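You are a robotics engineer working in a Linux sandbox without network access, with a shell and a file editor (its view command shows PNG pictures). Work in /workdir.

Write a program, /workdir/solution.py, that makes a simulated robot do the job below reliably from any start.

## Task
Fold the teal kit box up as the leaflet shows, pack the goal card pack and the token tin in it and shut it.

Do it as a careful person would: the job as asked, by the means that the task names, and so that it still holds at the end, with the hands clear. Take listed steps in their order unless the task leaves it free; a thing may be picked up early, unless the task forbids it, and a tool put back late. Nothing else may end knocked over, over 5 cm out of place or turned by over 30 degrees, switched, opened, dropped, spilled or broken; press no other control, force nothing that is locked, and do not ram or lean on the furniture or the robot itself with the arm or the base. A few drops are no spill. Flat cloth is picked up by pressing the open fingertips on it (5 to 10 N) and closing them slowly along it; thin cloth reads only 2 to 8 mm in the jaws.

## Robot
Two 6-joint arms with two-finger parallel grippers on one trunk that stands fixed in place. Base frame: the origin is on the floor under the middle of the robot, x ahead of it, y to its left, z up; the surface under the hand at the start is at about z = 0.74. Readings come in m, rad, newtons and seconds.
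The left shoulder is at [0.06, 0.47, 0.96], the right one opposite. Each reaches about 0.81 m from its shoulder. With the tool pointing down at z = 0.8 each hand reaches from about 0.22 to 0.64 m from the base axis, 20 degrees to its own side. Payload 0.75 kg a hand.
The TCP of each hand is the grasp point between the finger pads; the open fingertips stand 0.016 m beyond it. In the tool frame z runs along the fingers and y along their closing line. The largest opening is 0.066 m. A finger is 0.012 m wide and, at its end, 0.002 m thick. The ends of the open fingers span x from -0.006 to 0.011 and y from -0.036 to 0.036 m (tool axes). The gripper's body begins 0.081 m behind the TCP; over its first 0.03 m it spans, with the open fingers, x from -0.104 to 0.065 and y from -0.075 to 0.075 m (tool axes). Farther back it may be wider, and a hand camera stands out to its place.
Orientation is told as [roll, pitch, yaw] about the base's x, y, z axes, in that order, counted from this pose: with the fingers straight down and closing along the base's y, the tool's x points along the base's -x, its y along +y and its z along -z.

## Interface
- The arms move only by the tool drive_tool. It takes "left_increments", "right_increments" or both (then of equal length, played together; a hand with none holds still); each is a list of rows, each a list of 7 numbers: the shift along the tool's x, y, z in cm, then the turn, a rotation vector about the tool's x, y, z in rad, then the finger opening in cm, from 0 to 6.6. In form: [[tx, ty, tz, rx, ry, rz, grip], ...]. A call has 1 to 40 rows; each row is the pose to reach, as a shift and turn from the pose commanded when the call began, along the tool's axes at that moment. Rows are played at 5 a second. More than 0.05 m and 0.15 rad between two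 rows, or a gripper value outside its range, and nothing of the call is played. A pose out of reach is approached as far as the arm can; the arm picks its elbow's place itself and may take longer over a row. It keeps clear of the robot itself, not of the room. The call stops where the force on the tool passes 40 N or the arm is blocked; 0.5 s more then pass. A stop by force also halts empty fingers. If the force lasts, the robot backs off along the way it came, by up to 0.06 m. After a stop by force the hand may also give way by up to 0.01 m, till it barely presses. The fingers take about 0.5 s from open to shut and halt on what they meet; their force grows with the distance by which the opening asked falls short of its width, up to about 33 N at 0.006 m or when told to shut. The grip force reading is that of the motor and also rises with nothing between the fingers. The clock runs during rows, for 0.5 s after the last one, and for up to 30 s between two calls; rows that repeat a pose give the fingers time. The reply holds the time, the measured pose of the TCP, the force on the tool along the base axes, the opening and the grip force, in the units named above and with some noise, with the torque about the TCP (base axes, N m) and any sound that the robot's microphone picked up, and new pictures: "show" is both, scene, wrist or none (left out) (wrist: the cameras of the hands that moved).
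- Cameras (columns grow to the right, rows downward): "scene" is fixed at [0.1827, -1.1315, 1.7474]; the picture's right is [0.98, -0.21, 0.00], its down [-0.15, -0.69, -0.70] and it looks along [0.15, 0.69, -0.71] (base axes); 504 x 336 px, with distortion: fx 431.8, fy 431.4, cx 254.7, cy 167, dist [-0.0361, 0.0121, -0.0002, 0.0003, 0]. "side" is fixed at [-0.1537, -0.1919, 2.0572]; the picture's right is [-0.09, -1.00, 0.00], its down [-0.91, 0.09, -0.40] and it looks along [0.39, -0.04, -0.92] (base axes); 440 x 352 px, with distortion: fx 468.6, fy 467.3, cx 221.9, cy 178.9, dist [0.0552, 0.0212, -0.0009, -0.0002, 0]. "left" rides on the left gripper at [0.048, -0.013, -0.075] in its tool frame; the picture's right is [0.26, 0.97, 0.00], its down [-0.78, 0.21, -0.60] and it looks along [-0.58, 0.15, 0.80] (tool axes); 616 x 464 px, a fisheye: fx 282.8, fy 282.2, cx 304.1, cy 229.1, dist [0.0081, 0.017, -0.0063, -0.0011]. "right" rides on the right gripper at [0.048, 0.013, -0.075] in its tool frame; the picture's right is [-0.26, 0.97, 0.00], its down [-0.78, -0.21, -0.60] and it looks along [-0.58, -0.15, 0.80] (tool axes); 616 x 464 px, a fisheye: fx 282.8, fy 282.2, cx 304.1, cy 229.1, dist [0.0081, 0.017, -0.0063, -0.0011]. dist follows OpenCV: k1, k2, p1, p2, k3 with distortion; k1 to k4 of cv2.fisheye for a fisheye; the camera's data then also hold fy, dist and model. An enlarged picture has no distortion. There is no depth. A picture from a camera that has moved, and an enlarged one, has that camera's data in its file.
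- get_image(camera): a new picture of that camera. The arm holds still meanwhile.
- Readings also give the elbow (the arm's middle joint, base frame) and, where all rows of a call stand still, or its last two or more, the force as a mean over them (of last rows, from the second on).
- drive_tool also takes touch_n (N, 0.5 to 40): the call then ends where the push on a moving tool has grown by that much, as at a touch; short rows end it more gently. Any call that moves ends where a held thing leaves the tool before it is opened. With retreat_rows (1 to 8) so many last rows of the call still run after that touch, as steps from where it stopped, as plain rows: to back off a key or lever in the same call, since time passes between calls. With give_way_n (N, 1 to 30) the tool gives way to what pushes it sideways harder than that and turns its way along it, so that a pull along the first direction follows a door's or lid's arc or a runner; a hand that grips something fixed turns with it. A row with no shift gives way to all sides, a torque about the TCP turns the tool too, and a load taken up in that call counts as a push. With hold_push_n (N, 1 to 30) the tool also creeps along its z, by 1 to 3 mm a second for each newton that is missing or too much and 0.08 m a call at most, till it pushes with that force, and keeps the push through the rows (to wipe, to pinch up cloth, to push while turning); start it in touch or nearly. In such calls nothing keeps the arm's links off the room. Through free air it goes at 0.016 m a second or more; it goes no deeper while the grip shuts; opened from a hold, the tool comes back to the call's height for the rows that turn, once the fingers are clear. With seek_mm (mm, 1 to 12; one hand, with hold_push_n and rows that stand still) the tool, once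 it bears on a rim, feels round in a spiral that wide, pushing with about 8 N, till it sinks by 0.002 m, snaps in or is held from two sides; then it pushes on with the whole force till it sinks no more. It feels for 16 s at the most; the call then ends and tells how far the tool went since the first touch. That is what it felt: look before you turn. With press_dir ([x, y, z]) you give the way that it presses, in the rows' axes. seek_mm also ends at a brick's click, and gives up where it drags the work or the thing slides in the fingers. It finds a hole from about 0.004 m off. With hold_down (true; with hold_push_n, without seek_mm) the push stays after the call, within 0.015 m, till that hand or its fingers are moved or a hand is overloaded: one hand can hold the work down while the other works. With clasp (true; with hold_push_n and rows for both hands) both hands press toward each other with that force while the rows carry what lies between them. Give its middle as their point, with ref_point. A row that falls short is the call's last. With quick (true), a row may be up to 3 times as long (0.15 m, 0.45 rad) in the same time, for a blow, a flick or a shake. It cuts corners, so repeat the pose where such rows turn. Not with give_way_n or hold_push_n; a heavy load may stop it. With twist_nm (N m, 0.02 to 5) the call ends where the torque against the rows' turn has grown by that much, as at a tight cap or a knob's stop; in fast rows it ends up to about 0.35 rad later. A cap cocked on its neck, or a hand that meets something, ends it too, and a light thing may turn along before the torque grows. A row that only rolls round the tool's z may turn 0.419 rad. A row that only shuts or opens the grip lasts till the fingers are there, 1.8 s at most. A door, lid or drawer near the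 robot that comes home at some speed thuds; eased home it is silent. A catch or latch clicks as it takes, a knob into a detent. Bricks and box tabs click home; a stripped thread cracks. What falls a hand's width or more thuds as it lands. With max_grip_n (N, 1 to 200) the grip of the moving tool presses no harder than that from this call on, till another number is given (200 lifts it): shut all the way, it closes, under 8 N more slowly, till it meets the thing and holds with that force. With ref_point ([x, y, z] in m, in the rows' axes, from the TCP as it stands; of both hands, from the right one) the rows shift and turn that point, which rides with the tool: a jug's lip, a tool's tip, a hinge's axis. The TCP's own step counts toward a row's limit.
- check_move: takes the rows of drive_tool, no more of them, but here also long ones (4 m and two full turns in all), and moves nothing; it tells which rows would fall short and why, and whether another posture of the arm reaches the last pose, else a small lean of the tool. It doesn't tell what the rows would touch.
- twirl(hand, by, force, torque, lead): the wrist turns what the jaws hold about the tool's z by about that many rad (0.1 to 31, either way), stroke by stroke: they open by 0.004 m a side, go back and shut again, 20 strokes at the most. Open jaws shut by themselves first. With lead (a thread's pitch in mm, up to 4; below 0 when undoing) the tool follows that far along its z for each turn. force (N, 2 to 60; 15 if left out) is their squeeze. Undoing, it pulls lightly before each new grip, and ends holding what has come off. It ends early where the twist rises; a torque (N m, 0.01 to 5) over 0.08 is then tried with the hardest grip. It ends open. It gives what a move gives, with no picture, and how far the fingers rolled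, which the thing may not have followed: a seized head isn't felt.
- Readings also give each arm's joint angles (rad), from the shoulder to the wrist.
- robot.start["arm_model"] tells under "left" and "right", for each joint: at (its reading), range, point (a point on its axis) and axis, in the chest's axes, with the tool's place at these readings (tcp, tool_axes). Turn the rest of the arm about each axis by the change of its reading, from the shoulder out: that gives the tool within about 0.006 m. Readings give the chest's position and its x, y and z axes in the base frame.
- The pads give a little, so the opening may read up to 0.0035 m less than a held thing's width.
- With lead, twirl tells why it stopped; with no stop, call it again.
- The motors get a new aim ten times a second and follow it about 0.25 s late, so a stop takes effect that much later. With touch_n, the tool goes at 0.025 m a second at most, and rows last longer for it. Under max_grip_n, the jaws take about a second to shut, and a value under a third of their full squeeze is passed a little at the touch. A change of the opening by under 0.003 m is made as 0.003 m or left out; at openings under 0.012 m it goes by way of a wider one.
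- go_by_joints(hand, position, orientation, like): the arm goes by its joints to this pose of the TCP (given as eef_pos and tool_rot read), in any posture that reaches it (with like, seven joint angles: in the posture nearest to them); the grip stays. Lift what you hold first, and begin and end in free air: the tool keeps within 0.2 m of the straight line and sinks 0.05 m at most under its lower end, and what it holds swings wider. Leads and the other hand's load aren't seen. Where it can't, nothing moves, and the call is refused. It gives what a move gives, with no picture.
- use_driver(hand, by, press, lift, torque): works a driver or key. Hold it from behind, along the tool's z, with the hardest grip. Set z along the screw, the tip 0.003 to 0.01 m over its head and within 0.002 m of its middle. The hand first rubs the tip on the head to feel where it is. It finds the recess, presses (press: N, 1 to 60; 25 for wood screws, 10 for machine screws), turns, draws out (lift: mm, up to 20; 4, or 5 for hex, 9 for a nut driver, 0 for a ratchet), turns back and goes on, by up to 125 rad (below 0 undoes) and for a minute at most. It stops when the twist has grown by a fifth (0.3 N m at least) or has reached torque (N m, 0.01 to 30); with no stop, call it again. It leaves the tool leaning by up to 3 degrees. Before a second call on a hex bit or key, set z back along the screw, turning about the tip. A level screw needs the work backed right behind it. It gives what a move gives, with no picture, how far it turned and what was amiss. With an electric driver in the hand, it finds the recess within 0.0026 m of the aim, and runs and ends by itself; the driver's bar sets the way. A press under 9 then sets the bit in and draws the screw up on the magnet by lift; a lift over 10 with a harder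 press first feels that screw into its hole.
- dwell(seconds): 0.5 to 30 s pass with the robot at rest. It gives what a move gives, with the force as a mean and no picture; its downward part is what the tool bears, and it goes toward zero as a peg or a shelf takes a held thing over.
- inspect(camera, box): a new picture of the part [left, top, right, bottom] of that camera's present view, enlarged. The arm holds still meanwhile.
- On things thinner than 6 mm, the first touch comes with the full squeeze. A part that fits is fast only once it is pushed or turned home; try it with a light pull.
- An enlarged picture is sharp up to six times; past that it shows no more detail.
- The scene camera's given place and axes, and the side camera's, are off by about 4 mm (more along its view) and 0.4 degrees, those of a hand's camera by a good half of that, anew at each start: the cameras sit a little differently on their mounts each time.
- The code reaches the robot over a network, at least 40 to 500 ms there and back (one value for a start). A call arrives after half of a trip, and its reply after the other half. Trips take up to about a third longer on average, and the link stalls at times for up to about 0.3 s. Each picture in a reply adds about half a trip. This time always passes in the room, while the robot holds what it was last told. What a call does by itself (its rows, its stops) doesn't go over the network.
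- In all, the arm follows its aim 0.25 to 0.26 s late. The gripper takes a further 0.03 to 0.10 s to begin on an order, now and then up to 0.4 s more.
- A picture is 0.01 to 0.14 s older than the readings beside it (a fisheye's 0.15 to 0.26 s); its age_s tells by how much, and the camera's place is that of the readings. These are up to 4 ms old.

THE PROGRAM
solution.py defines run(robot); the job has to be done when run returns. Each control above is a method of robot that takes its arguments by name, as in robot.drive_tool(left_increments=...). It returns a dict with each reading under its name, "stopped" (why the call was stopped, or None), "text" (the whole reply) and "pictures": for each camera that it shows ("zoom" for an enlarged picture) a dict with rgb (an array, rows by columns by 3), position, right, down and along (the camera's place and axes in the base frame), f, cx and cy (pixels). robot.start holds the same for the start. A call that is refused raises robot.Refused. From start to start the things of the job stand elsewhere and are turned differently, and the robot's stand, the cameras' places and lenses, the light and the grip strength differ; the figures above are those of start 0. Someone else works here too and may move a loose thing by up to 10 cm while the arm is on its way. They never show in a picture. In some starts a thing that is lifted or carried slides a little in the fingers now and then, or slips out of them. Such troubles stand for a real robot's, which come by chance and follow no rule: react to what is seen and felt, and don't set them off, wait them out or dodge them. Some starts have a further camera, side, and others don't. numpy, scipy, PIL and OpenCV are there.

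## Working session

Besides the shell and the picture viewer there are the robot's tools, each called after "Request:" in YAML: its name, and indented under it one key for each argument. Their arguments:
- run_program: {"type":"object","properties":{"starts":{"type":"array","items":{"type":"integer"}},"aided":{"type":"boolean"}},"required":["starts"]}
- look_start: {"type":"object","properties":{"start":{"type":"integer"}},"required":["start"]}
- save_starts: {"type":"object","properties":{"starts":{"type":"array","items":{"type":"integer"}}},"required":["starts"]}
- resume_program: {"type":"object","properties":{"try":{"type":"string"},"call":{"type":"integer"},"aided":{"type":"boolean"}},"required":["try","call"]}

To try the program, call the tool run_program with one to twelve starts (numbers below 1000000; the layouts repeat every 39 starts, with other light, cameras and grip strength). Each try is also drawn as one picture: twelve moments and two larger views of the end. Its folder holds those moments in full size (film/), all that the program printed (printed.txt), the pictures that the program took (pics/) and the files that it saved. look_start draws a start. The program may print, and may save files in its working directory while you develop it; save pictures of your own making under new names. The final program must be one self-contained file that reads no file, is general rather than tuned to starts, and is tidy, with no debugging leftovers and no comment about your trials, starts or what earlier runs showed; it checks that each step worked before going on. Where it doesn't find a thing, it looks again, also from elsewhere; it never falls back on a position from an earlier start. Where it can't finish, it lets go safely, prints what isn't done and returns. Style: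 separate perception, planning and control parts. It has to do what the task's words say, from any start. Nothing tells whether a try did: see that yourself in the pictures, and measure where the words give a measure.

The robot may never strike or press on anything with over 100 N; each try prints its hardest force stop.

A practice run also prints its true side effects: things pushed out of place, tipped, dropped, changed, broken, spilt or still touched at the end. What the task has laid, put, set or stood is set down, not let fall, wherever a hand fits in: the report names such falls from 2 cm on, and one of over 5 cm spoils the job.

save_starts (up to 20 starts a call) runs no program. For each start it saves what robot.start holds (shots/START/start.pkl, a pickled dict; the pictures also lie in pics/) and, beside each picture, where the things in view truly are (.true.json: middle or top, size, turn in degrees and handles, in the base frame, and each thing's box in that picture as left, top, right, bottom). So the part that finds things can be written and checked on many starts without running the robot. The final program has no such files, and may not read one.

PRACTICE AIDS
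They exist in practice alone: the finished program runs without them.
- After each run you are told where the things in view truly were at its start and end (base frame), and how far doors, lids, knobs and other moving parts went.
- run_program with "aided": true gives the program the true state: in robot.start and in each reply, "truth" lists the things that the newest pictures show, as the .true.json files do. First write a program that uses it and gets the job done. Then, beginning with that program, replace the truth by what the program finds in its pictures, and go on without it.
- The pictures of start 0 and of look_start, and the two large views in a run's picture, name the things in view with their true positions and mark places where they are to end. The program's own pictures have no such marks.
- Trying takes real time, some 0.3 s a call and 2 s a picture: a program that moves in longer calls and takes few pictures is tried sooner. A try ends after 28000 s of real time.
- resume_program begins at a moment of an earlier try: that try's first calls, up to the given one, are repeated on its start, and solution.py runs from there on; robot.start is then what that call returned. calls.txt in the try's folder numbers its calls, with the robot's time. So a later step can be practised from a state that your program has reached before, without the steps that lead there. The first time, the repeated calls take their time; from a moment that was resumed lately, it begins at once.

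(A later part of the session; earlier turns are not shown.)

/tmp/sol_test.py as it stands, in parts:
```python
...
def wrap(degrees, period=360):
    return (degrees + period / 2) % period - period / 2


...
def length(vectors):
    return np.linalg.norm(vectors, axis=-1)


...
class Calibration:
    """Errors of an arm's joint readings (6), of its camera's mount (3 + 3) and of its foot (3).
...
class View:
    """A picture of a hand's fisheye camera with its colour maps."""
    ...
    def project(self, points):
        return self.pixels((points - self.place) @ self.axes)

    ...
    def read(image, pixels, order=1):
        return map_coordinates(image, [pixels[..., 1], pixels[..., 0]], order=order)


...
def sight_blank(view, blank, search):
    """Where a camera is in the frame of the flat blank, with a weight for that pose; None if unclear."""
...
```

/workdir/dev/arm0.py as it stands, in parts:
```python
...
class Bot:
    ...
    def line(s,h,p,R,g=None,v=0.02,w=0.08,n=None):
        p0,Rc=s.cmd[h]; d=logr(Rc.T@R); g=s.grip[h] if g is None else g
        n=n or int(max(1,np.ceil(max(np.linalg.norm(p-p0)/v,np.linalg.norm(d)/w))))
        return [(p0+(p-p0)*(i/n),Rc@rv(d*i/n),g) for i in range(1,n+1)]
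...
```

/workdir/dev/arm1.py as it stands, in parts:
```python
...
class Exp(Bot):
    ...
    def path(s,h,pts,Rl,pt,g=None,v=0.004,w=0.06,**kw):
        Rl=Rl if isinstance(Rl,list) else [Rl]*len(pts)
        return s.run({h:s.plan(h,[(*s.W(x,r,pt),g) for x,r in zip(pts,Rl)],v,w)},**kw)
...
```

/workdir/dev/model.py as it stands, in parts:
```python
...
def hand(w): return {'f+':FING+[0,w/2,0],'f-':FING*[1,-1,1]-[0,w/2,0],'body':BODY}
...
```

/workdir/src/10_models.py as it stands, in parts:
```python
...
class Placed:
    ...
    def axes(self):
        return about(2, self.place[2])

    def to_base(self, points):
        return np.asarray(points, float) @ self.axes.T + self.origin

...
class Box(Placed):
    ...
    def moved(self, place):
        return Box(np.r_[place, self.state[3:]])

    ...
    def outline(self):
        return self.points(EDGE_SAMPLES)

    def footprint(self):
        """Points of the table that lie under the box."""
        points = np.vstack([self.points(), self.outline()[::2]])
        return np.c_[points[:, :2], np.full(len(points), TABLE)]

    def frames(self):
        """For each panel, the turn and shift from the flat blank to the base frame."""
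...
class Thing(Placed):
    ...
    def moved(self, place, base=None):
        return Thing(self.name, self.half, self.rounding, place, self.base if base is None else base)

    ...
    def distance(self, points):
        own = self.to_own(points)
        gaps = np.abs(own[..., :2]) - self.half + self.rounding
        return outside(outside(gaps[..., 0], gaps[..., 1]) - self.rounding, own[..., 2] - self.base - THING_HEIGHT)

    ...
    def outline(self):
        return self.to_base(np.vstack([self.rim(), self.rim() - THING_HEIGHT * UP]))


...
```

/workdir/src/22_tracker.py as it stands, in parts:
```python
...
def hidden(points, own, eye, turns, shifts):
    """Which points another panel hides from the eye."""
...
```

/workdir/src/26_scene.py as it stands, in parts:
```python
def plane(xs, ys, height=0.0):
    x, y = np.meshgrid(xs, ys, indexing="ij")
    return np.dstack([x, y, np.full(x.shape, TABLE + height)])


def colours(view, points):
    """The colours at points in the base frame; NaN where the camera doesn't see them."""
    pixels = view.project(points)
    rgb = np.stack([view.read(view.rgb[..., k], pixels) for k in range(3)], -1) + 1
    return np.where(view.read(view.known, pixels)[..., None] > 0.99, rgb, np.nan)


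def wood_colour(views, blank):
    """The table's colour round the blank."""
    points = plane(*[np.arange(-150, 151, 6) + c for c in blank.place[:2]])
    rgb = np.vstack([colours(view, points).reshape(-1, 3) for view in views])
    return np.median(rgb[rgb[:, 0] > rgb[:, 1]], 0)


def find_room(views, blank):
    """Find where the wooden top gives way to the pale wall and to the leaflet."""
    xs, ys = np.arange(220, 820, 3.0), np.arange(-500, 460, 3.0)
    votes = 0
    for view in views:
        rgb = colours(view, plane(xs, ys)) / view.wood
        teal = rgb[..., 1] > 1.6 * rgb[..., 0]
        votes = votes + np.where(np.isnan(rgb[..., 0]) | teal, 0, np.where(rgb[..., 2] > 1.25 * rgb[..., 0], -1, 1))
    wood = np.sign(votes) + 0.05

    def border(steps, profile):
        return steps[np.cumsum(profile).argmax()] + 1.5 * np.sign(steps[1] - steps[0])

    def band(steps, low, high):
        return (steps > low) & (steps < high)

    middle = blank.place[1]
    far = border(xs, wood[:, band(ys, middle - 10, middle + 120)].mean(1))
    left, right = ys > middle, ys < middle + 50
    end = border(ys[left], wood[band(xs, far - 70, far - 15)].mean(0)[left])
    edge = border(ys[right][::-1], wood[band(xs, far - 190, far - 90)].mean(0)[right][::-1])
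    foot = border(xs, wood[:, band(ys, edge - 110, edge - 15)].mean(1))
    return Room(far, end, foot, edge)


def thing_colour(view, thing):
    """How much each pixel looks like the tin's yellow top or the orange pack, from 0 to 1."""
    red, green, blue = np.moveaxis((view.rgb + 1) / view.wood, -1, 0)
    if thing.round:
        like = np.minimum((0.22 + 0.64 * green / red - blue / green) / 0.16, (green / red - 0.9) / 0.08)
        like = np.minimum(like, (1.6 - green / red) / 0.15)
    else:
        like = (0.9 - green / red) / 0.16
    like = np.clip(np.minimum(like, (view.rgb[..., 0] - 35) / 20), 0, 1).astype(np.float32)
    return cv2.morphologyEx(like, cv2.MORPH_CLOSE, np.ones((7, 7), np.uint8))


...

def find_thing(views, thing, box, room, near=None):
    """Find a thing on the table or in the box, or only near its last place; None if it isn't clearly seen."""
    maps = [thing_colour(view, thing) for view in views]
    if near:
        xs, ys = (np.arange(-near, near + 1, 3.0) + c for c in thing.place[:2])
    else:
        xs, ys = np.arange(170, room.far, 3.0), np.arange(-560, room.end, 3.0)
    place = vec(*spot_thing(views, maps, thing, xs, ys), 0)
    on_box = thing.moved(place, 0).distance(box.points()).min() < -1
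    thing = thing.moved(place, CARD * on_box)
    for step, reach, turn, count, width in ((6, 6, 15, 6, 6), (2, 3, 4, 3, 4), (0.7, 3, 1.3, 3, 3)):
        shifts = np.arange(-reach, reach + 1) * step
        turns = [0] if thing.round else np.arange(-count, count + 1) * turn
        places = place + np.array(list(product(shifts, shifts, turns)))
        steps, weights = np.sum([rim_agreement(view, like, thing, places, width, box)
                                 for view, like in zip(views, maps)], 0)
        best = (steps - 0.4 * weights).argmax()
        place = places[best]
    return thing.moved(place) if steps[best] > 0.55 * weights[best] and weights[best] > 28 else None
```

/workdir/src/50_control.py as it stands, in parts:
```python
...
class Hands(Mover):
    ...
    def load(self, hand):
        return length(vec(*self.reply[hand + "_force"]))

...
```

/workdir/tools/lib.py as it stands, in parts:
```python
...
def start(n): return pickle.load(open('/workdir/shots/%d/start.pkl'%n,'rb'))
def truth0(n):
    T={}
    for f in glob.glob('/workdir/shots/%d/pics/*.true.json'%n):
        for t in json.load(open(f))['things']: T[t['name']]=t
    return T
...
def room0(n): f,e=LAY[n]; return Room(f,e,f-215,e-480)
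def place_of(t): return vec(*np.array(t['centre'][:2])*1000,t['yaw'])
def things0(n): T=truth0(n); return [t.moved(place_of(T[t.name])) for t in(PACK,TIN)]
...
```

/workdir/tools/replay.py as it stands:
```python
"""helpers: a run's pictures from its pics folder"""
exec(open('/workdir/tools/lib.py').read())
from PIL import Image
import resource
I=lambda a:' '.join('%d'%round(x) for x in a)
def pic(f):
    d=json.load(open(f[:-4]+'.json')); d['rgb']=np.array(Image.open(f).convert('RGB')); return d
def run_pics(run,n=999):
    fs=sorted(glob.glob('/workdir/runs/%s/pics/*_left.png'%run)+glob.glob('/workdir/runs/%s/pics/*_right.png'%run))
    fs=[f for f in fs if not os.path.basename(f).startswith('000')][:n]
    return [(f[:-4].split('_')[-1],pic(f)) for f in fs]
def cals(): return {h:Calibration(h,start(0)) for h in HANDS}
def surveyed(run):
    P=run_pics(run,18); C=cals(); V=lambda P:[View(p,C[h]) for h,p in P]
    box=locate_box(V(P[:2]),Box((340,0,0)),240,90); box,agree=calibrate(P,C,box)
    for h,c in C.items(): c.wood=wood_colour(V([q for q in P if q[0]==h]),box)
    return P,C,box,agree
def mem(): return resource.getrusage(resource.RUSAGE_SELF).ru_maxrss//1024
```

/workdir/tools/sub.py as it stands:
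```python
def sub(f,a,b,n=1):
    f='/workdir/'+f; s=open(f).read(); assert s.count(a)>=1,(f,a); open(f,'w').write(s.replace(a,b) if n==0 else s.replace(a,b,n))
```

View /workdir/view/room.png

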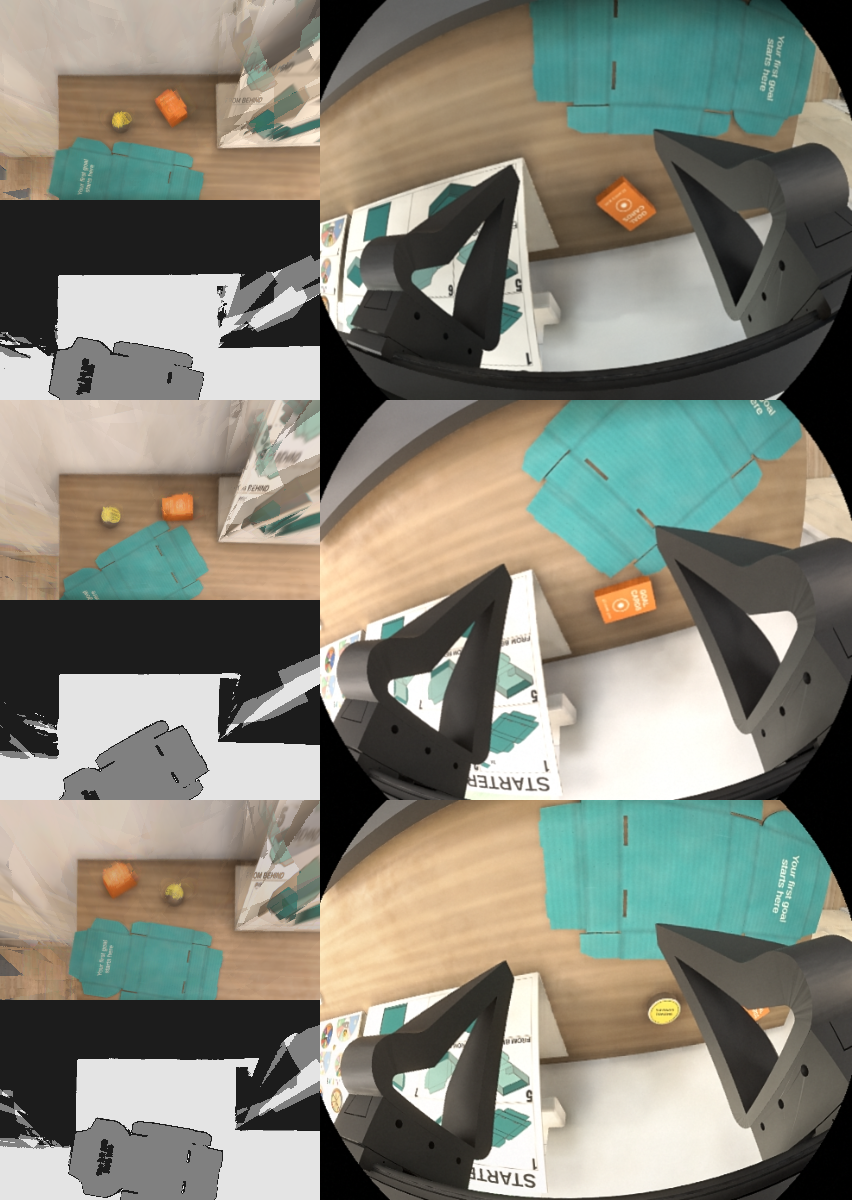

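```bash
cd /workdir && cat > /tmp/t.py <<'EOF'
exec(open('/workdir/tools/replay.py').read())
import warnings; warnings.simplefilter('ignore')
os.makedirs('/workdir/dev/surv',exist_ok=True)
runs=[os.path.basename(r) for p in sys.argv[1:] for r in sorted(glob.glob('/workdir/runs/%s*start*'%p))]
for run in runs:
    n=int(run.split('start')[1]); f='/workdir/dev/surv/%d.pkl'%n
    if os.path.exists(f): continue
    try: P,C,box,agree=surveyed(run)
    except Exception as e: print(run,e); continue
    pickle.dump((run,{h:vars(c) for h,c in C.items()},box.state,agree),open(f,'wb')); print(run,agree,flush=True)
EOF
(python3 /tmp/t.py 096 > /tmp/a.txt &  python3 /tmp/t.py 091 083 > /tmp/b.txt; wait); cat /tmp/a.txt /tmp/b.txt | tr '\n' ';'
cat >> tools/replay.py <<'EOF'
def cached(n):
    run,c,state,agree=pickle.load(open('/workdir/dev/surv/%d.pkl'%n,'rb')); C=cals()
    for h in HANDS: vars(C[h]).update(c[h])
    P=run_pics(run,18); return [View(p,C[h]) for h,p in P],Box(state),C,run
def all_cached(): return sorted(int(os.path.basename(f)[:-4]) for f in glob.glob('/workdir/dev/surv/*.pkl'))
EOF
cat > /tmp/t2.py <<'EOF'
exec(open('/workdir/tools/replay.py').read())
import warnings; warnings.simplefilter('ignore')
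for n in all_cached():
    V,box,C,run=cached(n); R=room0(n%39)
    def ratio(xs,ys):
        out=[]
        for v in V:
            rgb=colours(v,plane(xs,ys))/v.wood; r=rgb[...,2]/rgb[...,0]; r[rgb[...,1]>1.3*rgb[...,0]]=np.nan; out.append(r)
        r=np.nanmedian(out,0); return ' '.join('%.2f'%x for x in np.nanpercentile(r,(10,50,90)))
    a=np.arange
    print(n,'wood',ratio(a(R.far-200,R.far-15,5.),a(R.leaflet_edge+20,R.end-20,5.)),'| front',ratio(a(250,R.leaflet_foot-15,5.),a(R.leaflet_edge-150,R.leaflet_edge,5.)),'| leaf',ratio(a(R.leaflet_foot+15,R.leaflet_foot+100,5.),a(R.leaflet_edge-150,R.leaflet_edge-15,5.)),'| wall',ratio(a(R.far+10,R.far+80,5.),a(-100,R.end-20,5.)),'| end',ratio(a(R.far-70,R.far-15,5.),a(R.end+10,R.end+80,5.)),I(find_room(V,box)-np.array(R)))
EOF
python3 /tmp/t2.py
```

```text
096_start11 1.0;096_start18 1.0;096_start41 1.0;096_start42 1.0;096_start43 1.0;096_start44 1.0;096_start49 1.0;096_start51 1.0;096_start52 1.0;096_start54 1.0;091_start11 1.0;091_start14 1.0;091_start16 1.0;091_start19 1.0;091_start4 1.0;091_start5 1.0;091_start7 1.0;091_start8 1.0;091_start9 1.0;083_start13 1.0;083_start17 1.0;083_start2 1.0;083_start3 1.0;083_start6 1.0;2 wood 0.73 0.99 1.02 | front 1.02 1.05 1.09 | leaf 1.33 1.37 1.38 | wall 1.43 1.44 1.45 | end 1.43 1.43 1.44 0 0 2 -12
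3 wood 0.73 0.98 1.11 | front 1.05 1.07 1.12 | leaf 1.37 1.39 1.44 | wall 1.46 1.48 1.49 | end 1.46 1.47 1.49 -28 -2 -20 -8
4 wood 0.78 0.97 1.00 | front 1.00 1.03 1.06 | leaf 1.31 1.41 1.45 | wall 1.41 1.43 1.47 | end 1.41 1.43 1.44 -4 -2 4 4
5 wood 0.78 0.96 1.01 | front 1.00 1.02 1.03 | leaf 1.30 1.32 1.34 | wall 1.39 1.41 1.42 | end 1.38 1.39 1.40 4 2 2 6
6 wood 0.66 0.94 0.99 | front 0.99 1.01 1.04 | leaf 1.28 1.31 1.34 | wall 1.38 1.38 1.39 | end 1.37 1.38 1.39 -4 -34 -4 -30
7 wood 0.65 0.93 1.01 | front 1.03 1.06 1.08 | leaf 1.17 1.32 1.37 | wall 1.35 1.37 1.40 | end 1.32 1.33 1.35 -2 2 6 -4
8 wood 0.74 0.99 1.02 | front 1.01 1.04 1.06 | leaf 1.34 1.37 1.39 | wall 1.45 1.47 1.48 | end 1.46 1.46 1.47 -4 -12 4 -24
9 wood 0.72 0.98 1.02 | front 1.04 1.06 1.08 | leaf 1.27 1.33 1.41 | wall 1.46 1.48 1.49 | end 1.39 1.40 1.41 -4 -18 -6 -18
11 wood 0.84 0.96 0.99 | front 0.99 1.03 1.10 | leaf 1.19 1.37 1.43 | wall 1.38 1.41 1.43 | end 1.26 1.39 1.41 8 14 2 -8
13 wood 0.73 0.97 1.01 | front 1.01 1.04 1.10 | leaf 1.29 1.35 1.39 | wall 1.41 1.42 1.45 | end 1.15 1.41 1.43 -12 18 -10 24
14 wood 0.64 0.94 0.99 | front 0.97 0.99 1.01 | leaf 1.31 1.33 1.36 | wall 1.36 1.38 1.39 | end 1.38 1.38 1.39 2 -10 -10 -22
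16 wood 0.73 0.96 0.99 | front 1.03 1.05 1.08 | leaf 1.33 1.41 1.47 | wall 1.41 1.43 1.44 | end 1.43 1.44 1.44 2 -8 10 -18
17 wood 0.72 0.99 1.04 | front 1.01 1.04 1.10 | leaf 1.35 1.38 1.44 | wall 1.43 1.45 1.51 | end 1.45 1.47 1.49 2 8 10 16
18 wood 0.69 0.95 1.00 | front 1.04 1.05 1.08 | leaf 1.20 1.32 1.38 | wall 1.31 1.36 1.37 | end 1.31 1.32 1.33 2 -8 -18 -18
19 wood 0.70 0.97 1.02 | front 1.04 1.07 1.09 | leaf 1.37 1.39 1.43 | wall 1.44 1.46 1.50 | end 1.44 1.45 1.46 -4 -6 2 -18
41 wood 0.83 0.97 1.01 | front 1.01 1.06 1.10 | leaf 1.30 1.44 1.49 | wall 1.43 1.46 1.48 | end 1.42 1.43 1.44 0 2 2 -10
42 wood 0.79 0.97 1.08 | front 1.07 1.09 1.10 | leaf 1.26 1.34 1.38 | wall 1.41 1.44 1.47 | end 1.38 1.40 1.41 -28 2 -20 -8
43 wood 0.76 0.98 1.01 | front 1.05 1.06 1.08 | leaf 1.22 1.36 1.43 | wall 1.42 1.43 1.44 | end 1.38 1.40 1.41 -4 2 4 2
44 wood 0.74 0.97 1.00 | front 1.01 1.03 1.06 | leaf 1.18 1.29 1.39 | wall 1.43 1.44 1.46 | end 1.37 1.39 1.39 4 0 6 -174
49 wood 0.71 0.97 1.01 | front 0.98 1.01 1.05 | leaf 1.34 1.37 1.40 | wall 1.41 1.45 1.48 | end 1.47 1.48 1.48 -6 -4 -4 -16
51 wood 0.67 0.96 1.02 | front 1.05 1.06 1.07 | leaf 1.29 1.34 1.37 | wall 1.37 1.40 1.42 | end 1.18 1.37 1.39 8 18 16 -4
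52 wood 0.84 0.96 1.01 | front 1.03 1.06 1.09 | leaf 1.14 1.34 1.44 | wall 1.40 1.42 1.44 | end 1.06 1.36 1.39 -8 18 -6 20
54 wood 0.77 0.96 1.00 | front 1.05 1.06 1.08 | leaf 1.26 1.35 1.40 | wall 1.38 1.40 1.42 | end 1.34 1.36 1.37 0 6 8 -12
```

```bash
cd /workdir && cat > /tmp/e.py <<'EOF'
import sys
sys.path.insert(0,'/workdir/tools')
from sub import sub
sub('src/26_scene.py','''    """Find where the wooden top gives way to the pale wall and to the leaflet."""
    xs, ys = np.arange(220, 820, 3.0), np.arange(-500, 460, 3.0)
    votes = 0
    for view in views:
        rgb = colours(view, plane(xs, ys)) / view.wood
        teal = rgb[..., 1] > 1.6 * rgb[..., 0]
        votes = votes + np.where(np.isnan(rgb[..., 0]) | teal, 0, np.where(rgb[..., 2] > 1.25 * rgb[..., 0], -1, 1))
    wood = np.sign(votes) + 0.05
''','''    """Find where the wooden top gives way to the wall and to the leaflet, which are bluer."""
    xs, ys = np.arange(220, 820, 3.0), np.arange(-500, 460, 3.0)
    points, votes = plane(xs, ys), 0
    for view in views:
        rgb = colours(view, points) / view.wood
        votes = votes + np.nan_to_num(np.sign(THR * rgb[..., 0] - rgb[..., 2]))
    covered = cKDTree(blank.footprint()).query(points)[0] < 12
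    wood = np.where(covered, 0, np.sign(votes)) + 0.05
''')
EOF
python3 /tmp/e.py; cat > /tmp/t2.py <<'EOF'
exec(open('/workdir/tools/replay.py').read())
import warnings; warnings.simplefilter('ignore')
for n in all_cached():
    V,box,C,run=cached(n); T=truth0(n%39).get('box leaflet'); R=np.array(room0(n%39))
    if T: x,y=np.array(T['centre'][:2])*1000; R=np.array([x+124,y+690,x-86,y+210])
    out=[]
    for THR in (1.13,1.17,1.21): out.append('%16s'%I(find_room(V,box)-R))
    print('%3d'%n,bool(T),*out,sep='|')
EOF
python3 /tmp/t2.py
```

```text
  2|False|     -4 0 -2 -10|     -4 0 -2 -10|       0 0 2 -10
  3|False|   -32 -2 -24 14|   -32 -2 -24 -4|   -32 -2 -24 -8
  4|False|       -6 -2 2 4|       -6 -2 4 4|       -4 -2 4 4
  5|False|         4 0 0 6|         4 0 0 6|         4 2 2 6
  6|False|   -6 -36 -8 -30|   -4 -34 -8 -30|   -4 -34 -8 -30
  7|True|      -10 2 -8 2|       -8 2 -8 2|      -8 2 -4 -2
  8|False|    -8 -12 0 -20|    -4 -12 0 -20|    -4 -12 0 -24
  9|False|   -4 -22 -8 -12|   -4 -18 -8 -16|   -4 -18 -8 -16
 11|False|      6 14 -2 -4|       6 14 2 -4|       8 14 2 -4
 13|True|   -14 -10 -14 0|   -14 -10 -14 0|    -10 -6 -14 0
 14|False|   0 -14 -14 -20|   0 -14 -14 -20|   0 -14 -10 -20
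 16|True|       -8 2 -4 0|       -4 2 -4 0|      -4 6 -4 -4
 17|False|      -2 8 10 16|      -2 8 10 16|      -2 8 10 16
 18|False|  -2 -12 -20 -14|  -2 -12 -18 -14|   2 -12 -18 -14
 19|False|    -6 -6 -2 -14|    -4 -6 -2 -18|     -4 -6 2 -18
 41|False|      -4 2 -2 -6|      -4 2 -2 -6|      -4 2 2 -10
 42|False|    -32 2 -24 -8|    -32 2 -24 -8|    -32 2 -20 -8
 43|False|        -6 2 4 4|        -6 2 4 4|        -4 2 4 4
 44|False|         0 0 0 2|         0 0 0 2|         4 0 0 2
 49|False|   -10 -4 -8 -16|   -10 -4 -8 -16|    -6 -4 -4 -16
 51|False|       4 14 12 0|       8 14 12 0|      8 14 16 -4
 52|True|    -10 -6 -14 0|    -10 -6 -14 0|    -10 -6 -14 0
 54|False|       -2 4 6 -8|       -2 4 8 -8|        0 6 8 -8
```

```bash
cd /workdir && sed -i 's/THR \* rgb/1.18 * rgb/' src/26_scene.py && cat > /tmp/t2.py <<'EOF'
exec(open('/workdir/tools/replay.py').read())
V,box,C,run=cached(43); P=run_pics(run); print(len(P)); room=room0(4)
ims=[]
for h,p in P[18:]:
    v=View(p,C[h]); like=thing_colour(v,PACK)
    px=v.project(PACK.moved((318,-343,-1)).outline()); c=px.mean(0)
    print(h,I(v.place),I(c),'%.2f'%v.read(v.known,px).mean(),end=' | ')
for k in (-15,-13,-11,-1):
    h,p=P[k]; v=View(p,C[h]); like=thing_colour(v,PACK)
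    im=p['rgb'][...,::-1].copy(); im[v.known<.5]//=2
    ims.append(np.vstack([cv2.resize(im,(400,300)),cv2.resize(np.repeat((255*like).astype(np.uint8)[...,None],3,2),(400,300))]))
cv2.imwrite('/workdir/view/a.png',np.hstack(ims))
EOF
python3 /tmp/t2.py
```

```text
48
left 336 115 849 -153 21 0.00 | right 266 -305 1048 281 104 1.00 | left 229 151 1053 -14 124 0.07 | right 229 -81 1054 145 222 0.38 | left 269 150 1039 -19 45 0.00 | right 268 -81 1039 100 135 1.00 | left 265 307 1048 -50 80 0.00 | right 471 -118 910 445 -218 0.00 | left 230 149 1052 -16 123 0.06 | right 231 -81 1055 146 219 0.40 | left 270 148 1040 -15 42 0.00 | right 269 -80 1039 100 132 1.00 | left 265 307 1049 -50 80 0.00 | right 471 -119 909 446 -217 0.00 | left 230 150 1053 -16 125 0.04 | right 231 -81 1052 144 221 0.39 | left 269 149 1038 -18 44 0.00 | right 268 -80 1040 101 135 1.00 | left 202 151 1057 -23 184 0.00 | right 203 -83 1057 166 287 0.00 | left 202 261 1057 -48 177 0.00 | right 203 -192 1058 232 275 0.52 | left 229 370 1054 -60 121 0.00 | right 228 -301 1054 298 179 1.00 | left 275 209 1036 -34 37 0.00 | right 275 -141 1037 125 100 1.00 | left 273 320 1036 -56 47 0.00 | right 273 -254 1038 211 60 1.00 | left 183 201 1056 -48 233 0.00 | right 184 -132 1056 207 351 0.28 | 
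```

View /workdir/view/a.png

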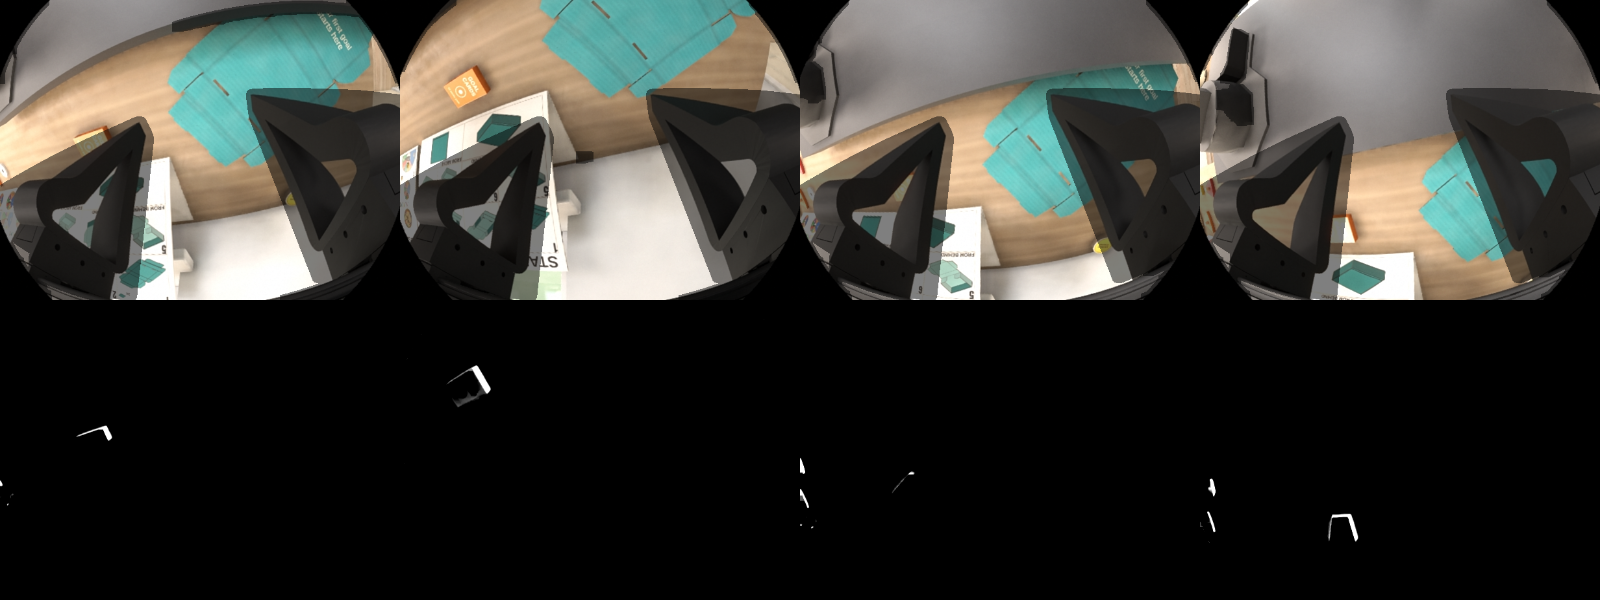

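Request:
save_starts:
  starts: [39,40,43,45,46,47,48,50,53,55,56,57,58,78,79,80,81,82,83,84]

```text
shots/39: start.pkl, pics/000_scene.true.json, pics/000_right.true.json, pics/000_left.true.json, pics/000_side.true.json
shots/40: start.pkl, pics/000_scene.true.json, pics/000_right.true.json, pics/000_left.true.json, pics/000_side.true.json
shots/43: start.pkl, pics/000_scene.true.json, pics/000_right.true.json, pics/000_left.true.json, pics/000_side.true.json
shots/45: start.pkl, pics/000_scene.true.json, pics/000_right.true.json, pics/000_left.true.json, pics/000_side.true.json
shots/46: start.pkl, pics/000_scene.true.json, pics/000_right.true.json, pics/000_left.true.json, pics/000_side.true.json
shots/47: start.pkl, pics/000_scene.true.json, pics/000_right.true.json, pics/000_left.true.json, pics/000_side.true.json
shots/48: start.pkl, pics/000_scene.true.json, pics/000_right.true.json, pics/000_left.true.json, pics/000_side.true.json
shots/50: start.pkl, pics/000_scene.true.json, pics/000_right.true.json, pics/000_left.true.json, pics/000_side.true.json
shots/53: start.pkl, pics/000_scene.true.json, pics/000_right.true.json, pics/000_left.true.json, pics/000_side.true.json
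shots/55: start.pkl, pics/000_scene.true.json, pics/000_right.true.json, pics/000_left.true.json, pics/000_side.true.json
shots/56: start.pkl, pics/000_scene.true.json, pics/000_right.true.json, pics/000_left.true.json, pics/000_side.true.json
shots/57: start.pkl, pics/000_scene.true.json, pics/000_right.true.json, pics/000_left.true.json, pics/000_side.true.json
shots/58: start.pkl, pics/000_scene.true.json, pics/000_right.true.json, pics/000_left.true.json, pics/000_side.true.json
shots/78: start.pkl, pics/000_scene.true.json, pics/000_right.true.json, pics/000_left.true.json, pics/000_side.true.json
shots/79: start.pkl, pics/000_scene.true.json, pics/000_right.true.json, pics/000_left.true.json, pics/000_side.true.json
shots/80: start.pkl, pics/000_scene.true.json, pics/000_right.true.json, pics/000_left.true.json, pics/000_side.true.json
shots/81: start.pkl, pics/000_scene.true.json, pics/000_right.true.json, pics/000_left.true.json, pics/000_side.true.json
shots/82: start.pkl, pics/000_scene.true.json, pics/000_right.true.json, pics/000_left.true.json, pics/000_side.true.json
shots/83: start.pkl, pics/000_scene.true.json, pics/000_right.true.json, pics/000_left.true.json, pics/000_side.true.json
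shots/84: start.pkl, pics/000_scene.true.json, pics/000_right.true.json, pics/000_left.true.json, pics/000_side.true.json
```

Request:
save_starts:
  starts: [85,86,87,88,89,90,91,92,93,94,95,96,97,117,118,119,120,121,122,123]

```text
shots/85: start.pkl, pics/000_scene.true.json, pics/000_right.true.json, pics/000_left.true.json, pics/000_side.true.json
shots/86: start.pkl, pics/000_scene.true.json, pics/000_right.true.json, pics/000_left.true.json, pics/000_side.true.json
shots/87: start.pkl, pics/000_scene.true.json, pics/000_right.true.json, pics/000_left.true.json, pics/000_side.true.json
shots/88: start.pkl, pics/000_scene.true.json, pics/000_right.true.json, pics/000_left.true.json, pics/000_side.true.json
shots/89: start.pkl, pics/000_scene.true.json, pics/000_right.true.json, pics/000_left.true.json, pics/000_side.true.json
shots/90: start.pkl, pics/000_scene.true.json, pics/000_right.true.json, pics/000_left.true.json, pics/000_side.true.json
shots/91: start.pkl, pics/000_scene.true.json, pics/000_right.true.json, pics/000_left.true.json, pics/000_side.true.json
shots/92: start.pkl, pics/000_scene.true.json, pics/000_right.true.json, pics/000_left.true.json, pics/000_side.true.json
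shots/93: start.pkl, pics/000_scene.true.json, pics/000_right.true.json, pics/000_left.true.json, pics/000_side.true.json
shots/94: start.pkl, pics/000_scene.true.json, pics/000_right.true.json, pics/000_left.true.json, pics/000_side.true.json
shots/95: start.pkl, pics/000_scene.true.json, pics/000_right.true.json, pics/000_left.true.json, pics/000_side.true.json
shots/96: start.pkl, pics/000_scene.true.json, pics/000_right.true.json, pics/000_left.true.json, pics/000_side.true.json
shots/97: start.pkl, pics/000_scene.true.json, pics/000_right.true.json, pics/000_left.true.json, pics/000_side.true.json
shots/117: start.pkl, pics/000_scene.true.json, pics/000_right.true.json, pics/000_left.true.json, pics/000_side.true.json
shots/118: start.pkl, pics/000_scene.true.json, pics/000_right.true.json, pics/000_left.true.json, pics/000_side.true.json
shots/119: start.pkl, pics/000_scene.true.json, pics/000_right.true.json, pics/000_left.true.json, pics/000_side.true.json
shots/120: start.pkl, pics/000_scene.true.json, pics/000_right.true.json, pics/000_left.true.json, pics/000_side.true.json
shots/121: start.pkl, pics/000_scene.true.json, pics/000_right.true.json, pics/000_left.true.json, pics/000_side.true.json
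shots/122: start.pkl, pics/000_scene.true.json, pics/000_right.true.json, pics/000_left.true.json, pics/000_side.true.json
shots/123: start.pkl, pics/000_scene.true.json, pics/000_right.true.json, pics/000_left.true.json, pics/000_side.true.json
```

```bash
cd /workdir && cat > /tmp/t2.py <<'EOF'
exec(open('/workdir/tools/replay.py').read())
ns=sorted(int(os.path.basename(d)) for d in glob.glob('/workdir/shots/*'))
ims=[]
for n in ns:
    p=start(n)['pictures']['left']['rgb'][...,::-1]; im=cv2.resize(p[0:400,60:560],(150,120),interpolation=cv2.INTER_AREA); cv2.putText(im,str(n),(2,115),0,.45,(0,0,255),1); ims.append(im)
while len(ims)%10: ims.append(ims[0]*0)
cv2.imwrite('/workdir/view/a.png',np.vstack([np.hstack(ims[i:i+10]) for i in range(0,len(ims),10)]))
EOF
python3 /tmp/t2.py
```

```text
(no output)
```

View /workdir/view/a.png

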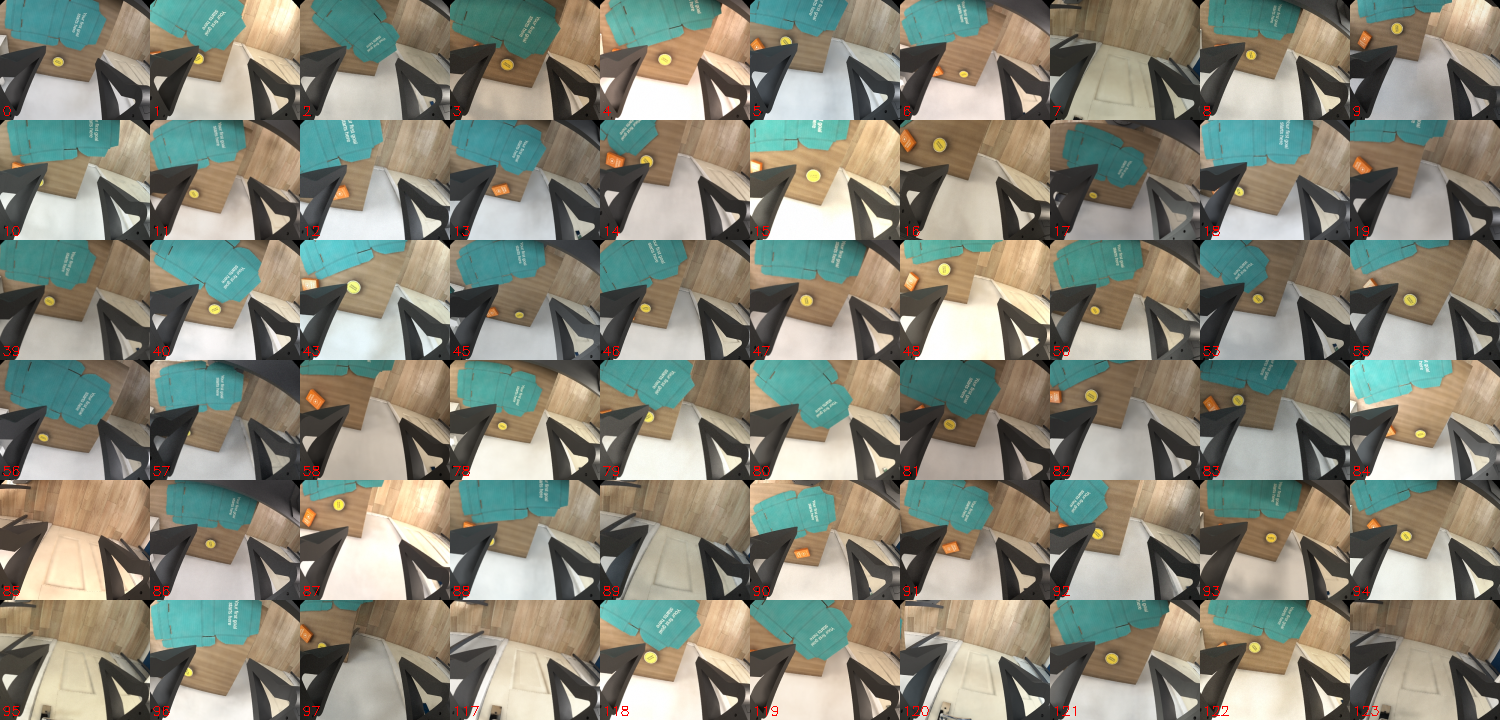

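```bash
cd /workdir && cat > tools/colour_data.py <<'EOF'
"""collect pixel samples by class from start pictures and from logged looks"""
exec(open('/workdir/tools/replay.py').read())
import warnings; warnings.simplefilter('ignore')
D=[]
def sample(tag,v,box,things,room):
    out={}
    def at(points):
        pts=points.reshape(-1,3); c=colours(v,pts); ok=~np.isnan(c[:,0])&~hidden(pts,-1,v.place,*box.frames()); return c[ok]-1
    for t in things:
        g=np.array([(x,y,t.base+19) for x in np.arange(-40,41,2.) for y in np.arange(-40,41,2.)]); p=t.to_base(g); p=p[t.distance(p-5*UP*0-UP*30)< -(9 if t.round else 5)] if t.round else p[(np.abs(g[:,:2])<t.half-5).all(1)]
        if t.round: p=t.to_base(g[length(g[:,:2])<18])
        out[t.name]=at(p)
    pts=plane(np.arange(max(230,room.far-470),room.far-15,5.),np.arange(-400,room.end-15,5.)).reshape(-1,3)
    ok=(cKDTree(box.footprint()).query(pts)[0]>22)&np.all([t.distance(pts)>25 for t in things],0)&((pts[:,1]>room.leaflet_edge+15)|(pts[:,0]<room.leaflet_foot-15))
    out['wood']=at(pts[ok]); out['teal']=colours(v,box.points()+1.5*UP); out['teal']=out['teal'][~np.isnan(out['teal'][:,0])]-1
    D.append((tag,v.hand,v.wood,out))
for n in sorted(int(os.path.basename(d)) for d in glob.glob('/workdir/shots/*')):
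    st=start(n); T=truth0(n)
    if not all(k in T for k in ('teal kit box',PACK.name,TIN.name)): continue
    box=Box(place_of(T['teal kit box']))
    for h in HANDS:
        c=Calibration(h,st); v=View(st['pictures'][h],c); seen=sight_blank(v,box,True)
        if not seen: continue
        v.place,v.axes=box.to_base(seen[0]),box.axes@seen[1]
        v.wood=wood_colour([v],box); sample('s%d'%n,v,box,things0(n),room0(n%39))
for n in all_cached():
    V,box,C,run=cached(n); T=truth0(n%39)
    for v in V[:2]+V[8:12]+V[-2:]: sample('r%d'%n,v,box,[t.moved(t.place+(*(box.place-place_of(T['teal kit box']))[:2],0)) for t in things0(n%39)],room0(n%39))
V,box,C,run=cached(43)
for h,p in run_pics(run)[22:]:
    if h==RIGHT and length(1000*np.array(p['position'])[:2]-(471,-119))>30 and p['position'][0]>.25: sample('x43',View(p,C[h]),box,[PACK.moved((320,-341,-1))],room0(4))
pickle.dump(D,open('/workdir/dev/colours.pkl','wb')); print(len(D))
EOF
python3 tools/colour_data.py; cat > /tmp/t2.py <<'EOF'
exec(open('/workdir/tools/replay.py').read())
D=pickle.load(open('/workdir/dev/colours.pkl','rb'))
im=np.full((640,900,3),255,np.uint8); col={PACK.name:(0,90,255),TIN.name:(0,190,190),'wood':(70,70,70),'teal':(160,160,0)}
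rng=np.random.default_rng(0)
for k in ('teal','wood',PACK.name,TIN.name):
    for tag,h,w,out in D:
        c=out.get(k,[])
        if len(c)<30: continue
        c=(c[rng.integers(len(c),size=40)]+1)/w
        for gr,bg in zip(c[:,1]/c[:,0],c[:,2]/c[:,1]): cv2.circle(im,(int((gr-.4)*700),int(640-(bg-.2)*500)),1,col[k],-1)
for x in np.arange(.5,1.7,.1): cv2.line(im,(int((x-.4)*700),0),(int((x-.4)*700),640),(200,200,200)); cv2.putText(im,'%.1f'%x,(int((x-.4)*700),635),0,.4,(0,0,0))
for y in np.arange(.3,1.5,.1): cv2.line(im,(0,int(640-(y-.2)*500)),(900,int(640-(y-.2)*500)),(200,200,200)); cv2.putText(im,'%.1f'%y,(0,int(640-(y-.2)*500)),0,.4,(0,0,0))
cv2.imwrite('/workdir/view/a.png',im)
for k in (PACK.name,TIN.name):
    rows=[]
    for tag,h,w,out in D:
        c=out.get(k,[])
        if len(c)>150: m=np.median(c,0); r=(m+1)/w; rows.append((r[2]/r[1],tag+h[0],I(m),'%.2f'%(r[1]/r[0]),I(w)))
    print(k,len(rows)); [print('  %.2f'%r[0],*r[1:],sep=' | ') for r in sorted(rows)[-9:]]
EOF
python3 /tmp/t2.py
```

```text
299
goal card pack 160
  0.89 | r43l | 251 204 147 | 0.90 | 157 142 115
  0.90 | r13r | 251 170 115 | 0.85 | 142 114 86
  0.92 | r11r | 253 190 133 | 0.92 | 177 145 110
  0.97 | r52r | 252 216 155 | 1.03 | 179 149 110
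  0.99 | r42l | 244 193 153 | 0.92 | 140 121 97
  1.01 | r42l | 252 211 170 | 0.97 | 140 121 97
  1.03 | x43r | 185 154 121 | 1.01 | 164 136 104
  1.03 | x43r | 196 163 128 | 1.01 | 164 136 104
  1.03 | s48l | 253 232 172 | 1.11 | 182 150 107
token tin 133
  0.68 | r3r | 216 184 93 | 1.06 | 124 100 75
  0.68 | r52l | 253 251 134 | 1.13 | 173 152 120
  0.68 | r11l | 247 238 126 | 1.16 | 178 149 115
  0.69 | r41l | 233 218 110 | 1.12 | 159 134 98
  0.71 | r41l | 239 223 116 | 1.11 | 159 134 98
  0.72 | r6r | 226 190 107 | 1.05 | 138 111 86
  0.74 | r4r | 225 208 114 | 1.12 | 138 114 85
  0.76 | r41r | 230 219 119 | 1.15 | 152 126 91
  0.77 | r52r | 253 251 142 | 1.19 | 179 149 110
```

View /workdir/view/a.png

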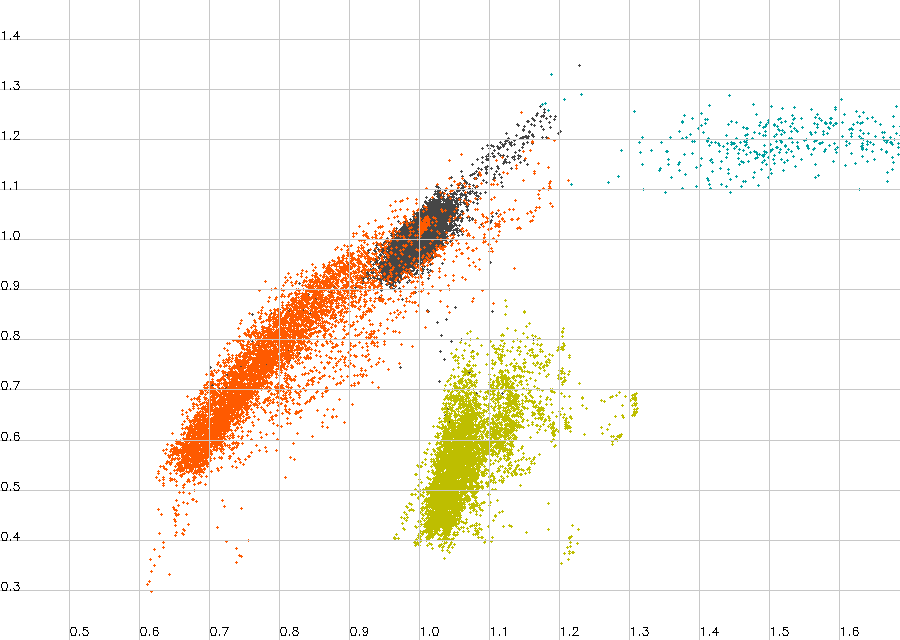

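```bash
cd /workdir && cat > tools/things2.py <<'EOF'
"""find_thing quality on single views under many lights"""
exec(open('/workdir/tools/replay.py').read())
import warnings; warnings.simplefilter('ignore')
import inspect
src=open('/workdir/src/26_scene.py').read(); src=src[src.index('def find_thing'):]; src=src[:src.rindex('    return')]+'    return place,steps[best]/max(weights[best],1),weights[best]\n'; exec(src.replace('def find_thing','def ft'))
new=thing_colour
def old(view, thing):
    red, green, blue = np.moveaxis((view.rgb + 1) / view.wood, -1, 0)
    if thing.round:
        like = np.minimum((0.22 + 0.64 * green / red - blue / green) / 0.16, (green / red - 0.9) / 0.08)
        like = np.minimum(like, (1.6 - green / red) / 0.15)
    else:
        like = (0.9 - green / red) / 0.16
    like = np.clip(np.minimum(like, (view.rgb[..., 0] - 35) / 20), 0, 1).astype(np.float32)
    return cv2.morphologyEx(like, cv2.MORPH_CLOSE, np.ones((7, 7), np.uint8))
def cases():
    part=int(sys.argv[1])
    if part==0:
      for n in sorted(int(os.path.basename(d)) for d in glob.glob('/workdir/shots/*')):
        st=start(n); T=truth0(n)
        if not all(k in T for k in ('teal kit box',PACK.name,TIN.name)): continue
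        box=Box(place_of(T['teal kit box']))
        for h in HANDS:
            c=Calibration(h,st); v=View(st['pictures'][h],c); seen=sight_blank(v,box,True)
            if not seen: continue
            v.place,v.axes=box.to_base(seen[0]),box.axes@seen[1]; v.wood=wood_colour([v],box); yield 's%d'%n,v,box,things0(n),room0(n%39)
    else:
      for n in all_cached():
        V,box,C,run=cached(n); T=truth0(n%39)
        for v in V[:2]+V[8:12]+V[-2:]: yield 'r%d'%n,v,box,[t.moved(t.place+(*(box.place-place_of(T['teal kit box']))[:2],0)) for t in things0(n%39)],room0(n%39)
      V,box,C,run=cached(43)
      for h,p in run_pics(run)[33:]:
        if h==RIGHT: yield 'x43',View(p,C[h]),box,[PACK.moved((320,-341,-1))],room0(4)
R={}
for tag,v,box,things,room in cases():
    for t in things:
        vis=v.read(v.known,v.project(t.outline())).mean()
        for k,thing_colour in(('old',old),('new',new)):
            p,q,w=ft([v],t,box,room); R.setdefault((t.name,k),[]).append((tag+v.hand[0],vis,length(p[:2]-t.place[:2]),q,w,abs(wrap(p[2]-t.place[2],180))*(not t.round)))
for key,rows in R.items():
    seen=[r for r in rows if r[1]>.85]; ok=[r for r in seen if r[3]>.55 and r[4]>28 and r[2]<12]; false=[r for r in rows if r[2]>15 and r[4]>28 and r[3]>.3]
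    print(key,'seen',len(seen),'ok',len(ok),'err %.1f %.1f yaw %.1f'%(*np.percentile([r[2] for r in ok],(50,95)),np.percentile([r[5] for r in ok],95)),'missed',*['%s:%.2f/%d'%(r[0],r[3],r[2]) for r in seen if r not in ok],'| false',*['%s:%.2f/%d'%(r[0],r[3],r[2]) for r in false])
EOF
cat > /tmp/e.py <<'EOF'
import sys
sys.path.insert(0,'/workdir/tools')
from sub import sub
sub('src/26_scene.py','''        like = (0.9 - green / red) / 0.16
''','''        like = np.minimum((1.85 - green / red - blue / green) / 0.2, (0.98 - green / red) / 0.08)
''')
EOF
python3 /tmp/e.py; (python3 tools/things2.py 0 > /tmp/a.txt & python3 tools/things2.py 1 > /tmp/b.txt; wait); cat /tmp/a.txt /tmp/b.txt
```

```text
('goal card pack', 'old') seen 18 ok 18 err 1.6 2.8 yaw 1.7 missed | false
('goal card pack', 'new') seen 18 ok 15 err 1.8 3.4 yaw 1.8 missed s11r:0.48/3 s90l:0.48/4 s118r:0.49/1 | false
('token tin', 'old') seen 23 ok 23 err 1.5 4.0 yaw 0.0 missed | false
('token tin', 'new') seen 23 ok 23 err 1.5 4.0 yaw 0.0 missed | false
('goal card pack', 'old') seen 79 ok 72 err 2.0 4.9 yaw 1.6 missed r11l:0.40/8 r42l:0.38/50 r52r:0.54/3 x43r:0.35/20 x43r:0.17/69 x43r:0.35/21 x43r:0.37/21 | false r42l:0.38/50 r43l:0.61/24 x43r:0.35/20 x43r:0.56/19 x43r:0.35/21 x43r:0.37/21
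('goal card pack', 'new') seen 79 ok 70 err 2.3 4.3 yaw 1.7 missed r6r:0.53/1 r7r:0.54/3 r11r:0.54/2 r16l:0.52/3 r17l:0.52/3 r41r:0.53/3 r42l:0.42/52 r49r:0.54/2 x43r:0.33/52 | false r42l:0.42/52 x43r:0.59/19 x43r:0.33/52
('token tin', 'old') seen 85 ok 85 err 2.3 5.5 yaw 0.0 missed | false
('token tin', 'new') seen 85 ok 85 err 2.3 5.5 yaw 0.0 missed | false
```

```bash
cd /workdir && cat > /tmp/e.py <<'EOF'
import sys
sys.path.insert(0,'/workdir/tools')
from sub import sub
sub('src/26_scene.py','''        like = np.minimum((1.85 - green / red - blue / green) / 0.2, (0.98 - green / red) / 0.08)
''','''        glaring = np.minimum((1.87 - green / red - blue / green) / 0.16, (view.rgb[..., 0] - 225) / 20)
        like = np.maximum((0.9 - green / red) / 0.16, np.minimum(glaring, (1.0 - green / red) / 0.06))
''')
EOF
python3 /tmp/e.py; (python3 tools/things2.py 0 > /tmp/a.txt & python3 tools/things2.py 1 > /tmp/b.txt; wait); cat /tmp/a.txt /tmp/b.txt | grep pack
```

```text
('goal card pack', 'old') seen 18 ok 18 err 1.6 2.8 yaw 1.7 missed | false
('goal card pack', 'new') seen 18 ok 18 err 1.7 3.0 yaw 1.7 missed | false
('goal card pack', 'old') seen 79 ok 72 err 2.0 4.9 yaw 1.6 missed r11l:0.40/8 r42l:0.38/50 r52r:0.54/3 x43r:0.35/20 x43r:0.17/69 x43r:0.35/21 x43r:0.37/21 | false r42l:0.38/50 r43l:0.61/24 x43r:0.35/20 x43r:0.56/19 x43r:0.35/21 x43r:0.37/21
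('goal card pack', 'new') seen 79 ok 77 err 2.1 4.0 yaw 1.7 missed r42l:0.39/54 x43r:0.36/1 | false r42l:0.39/54 x43r:0.56/19
```

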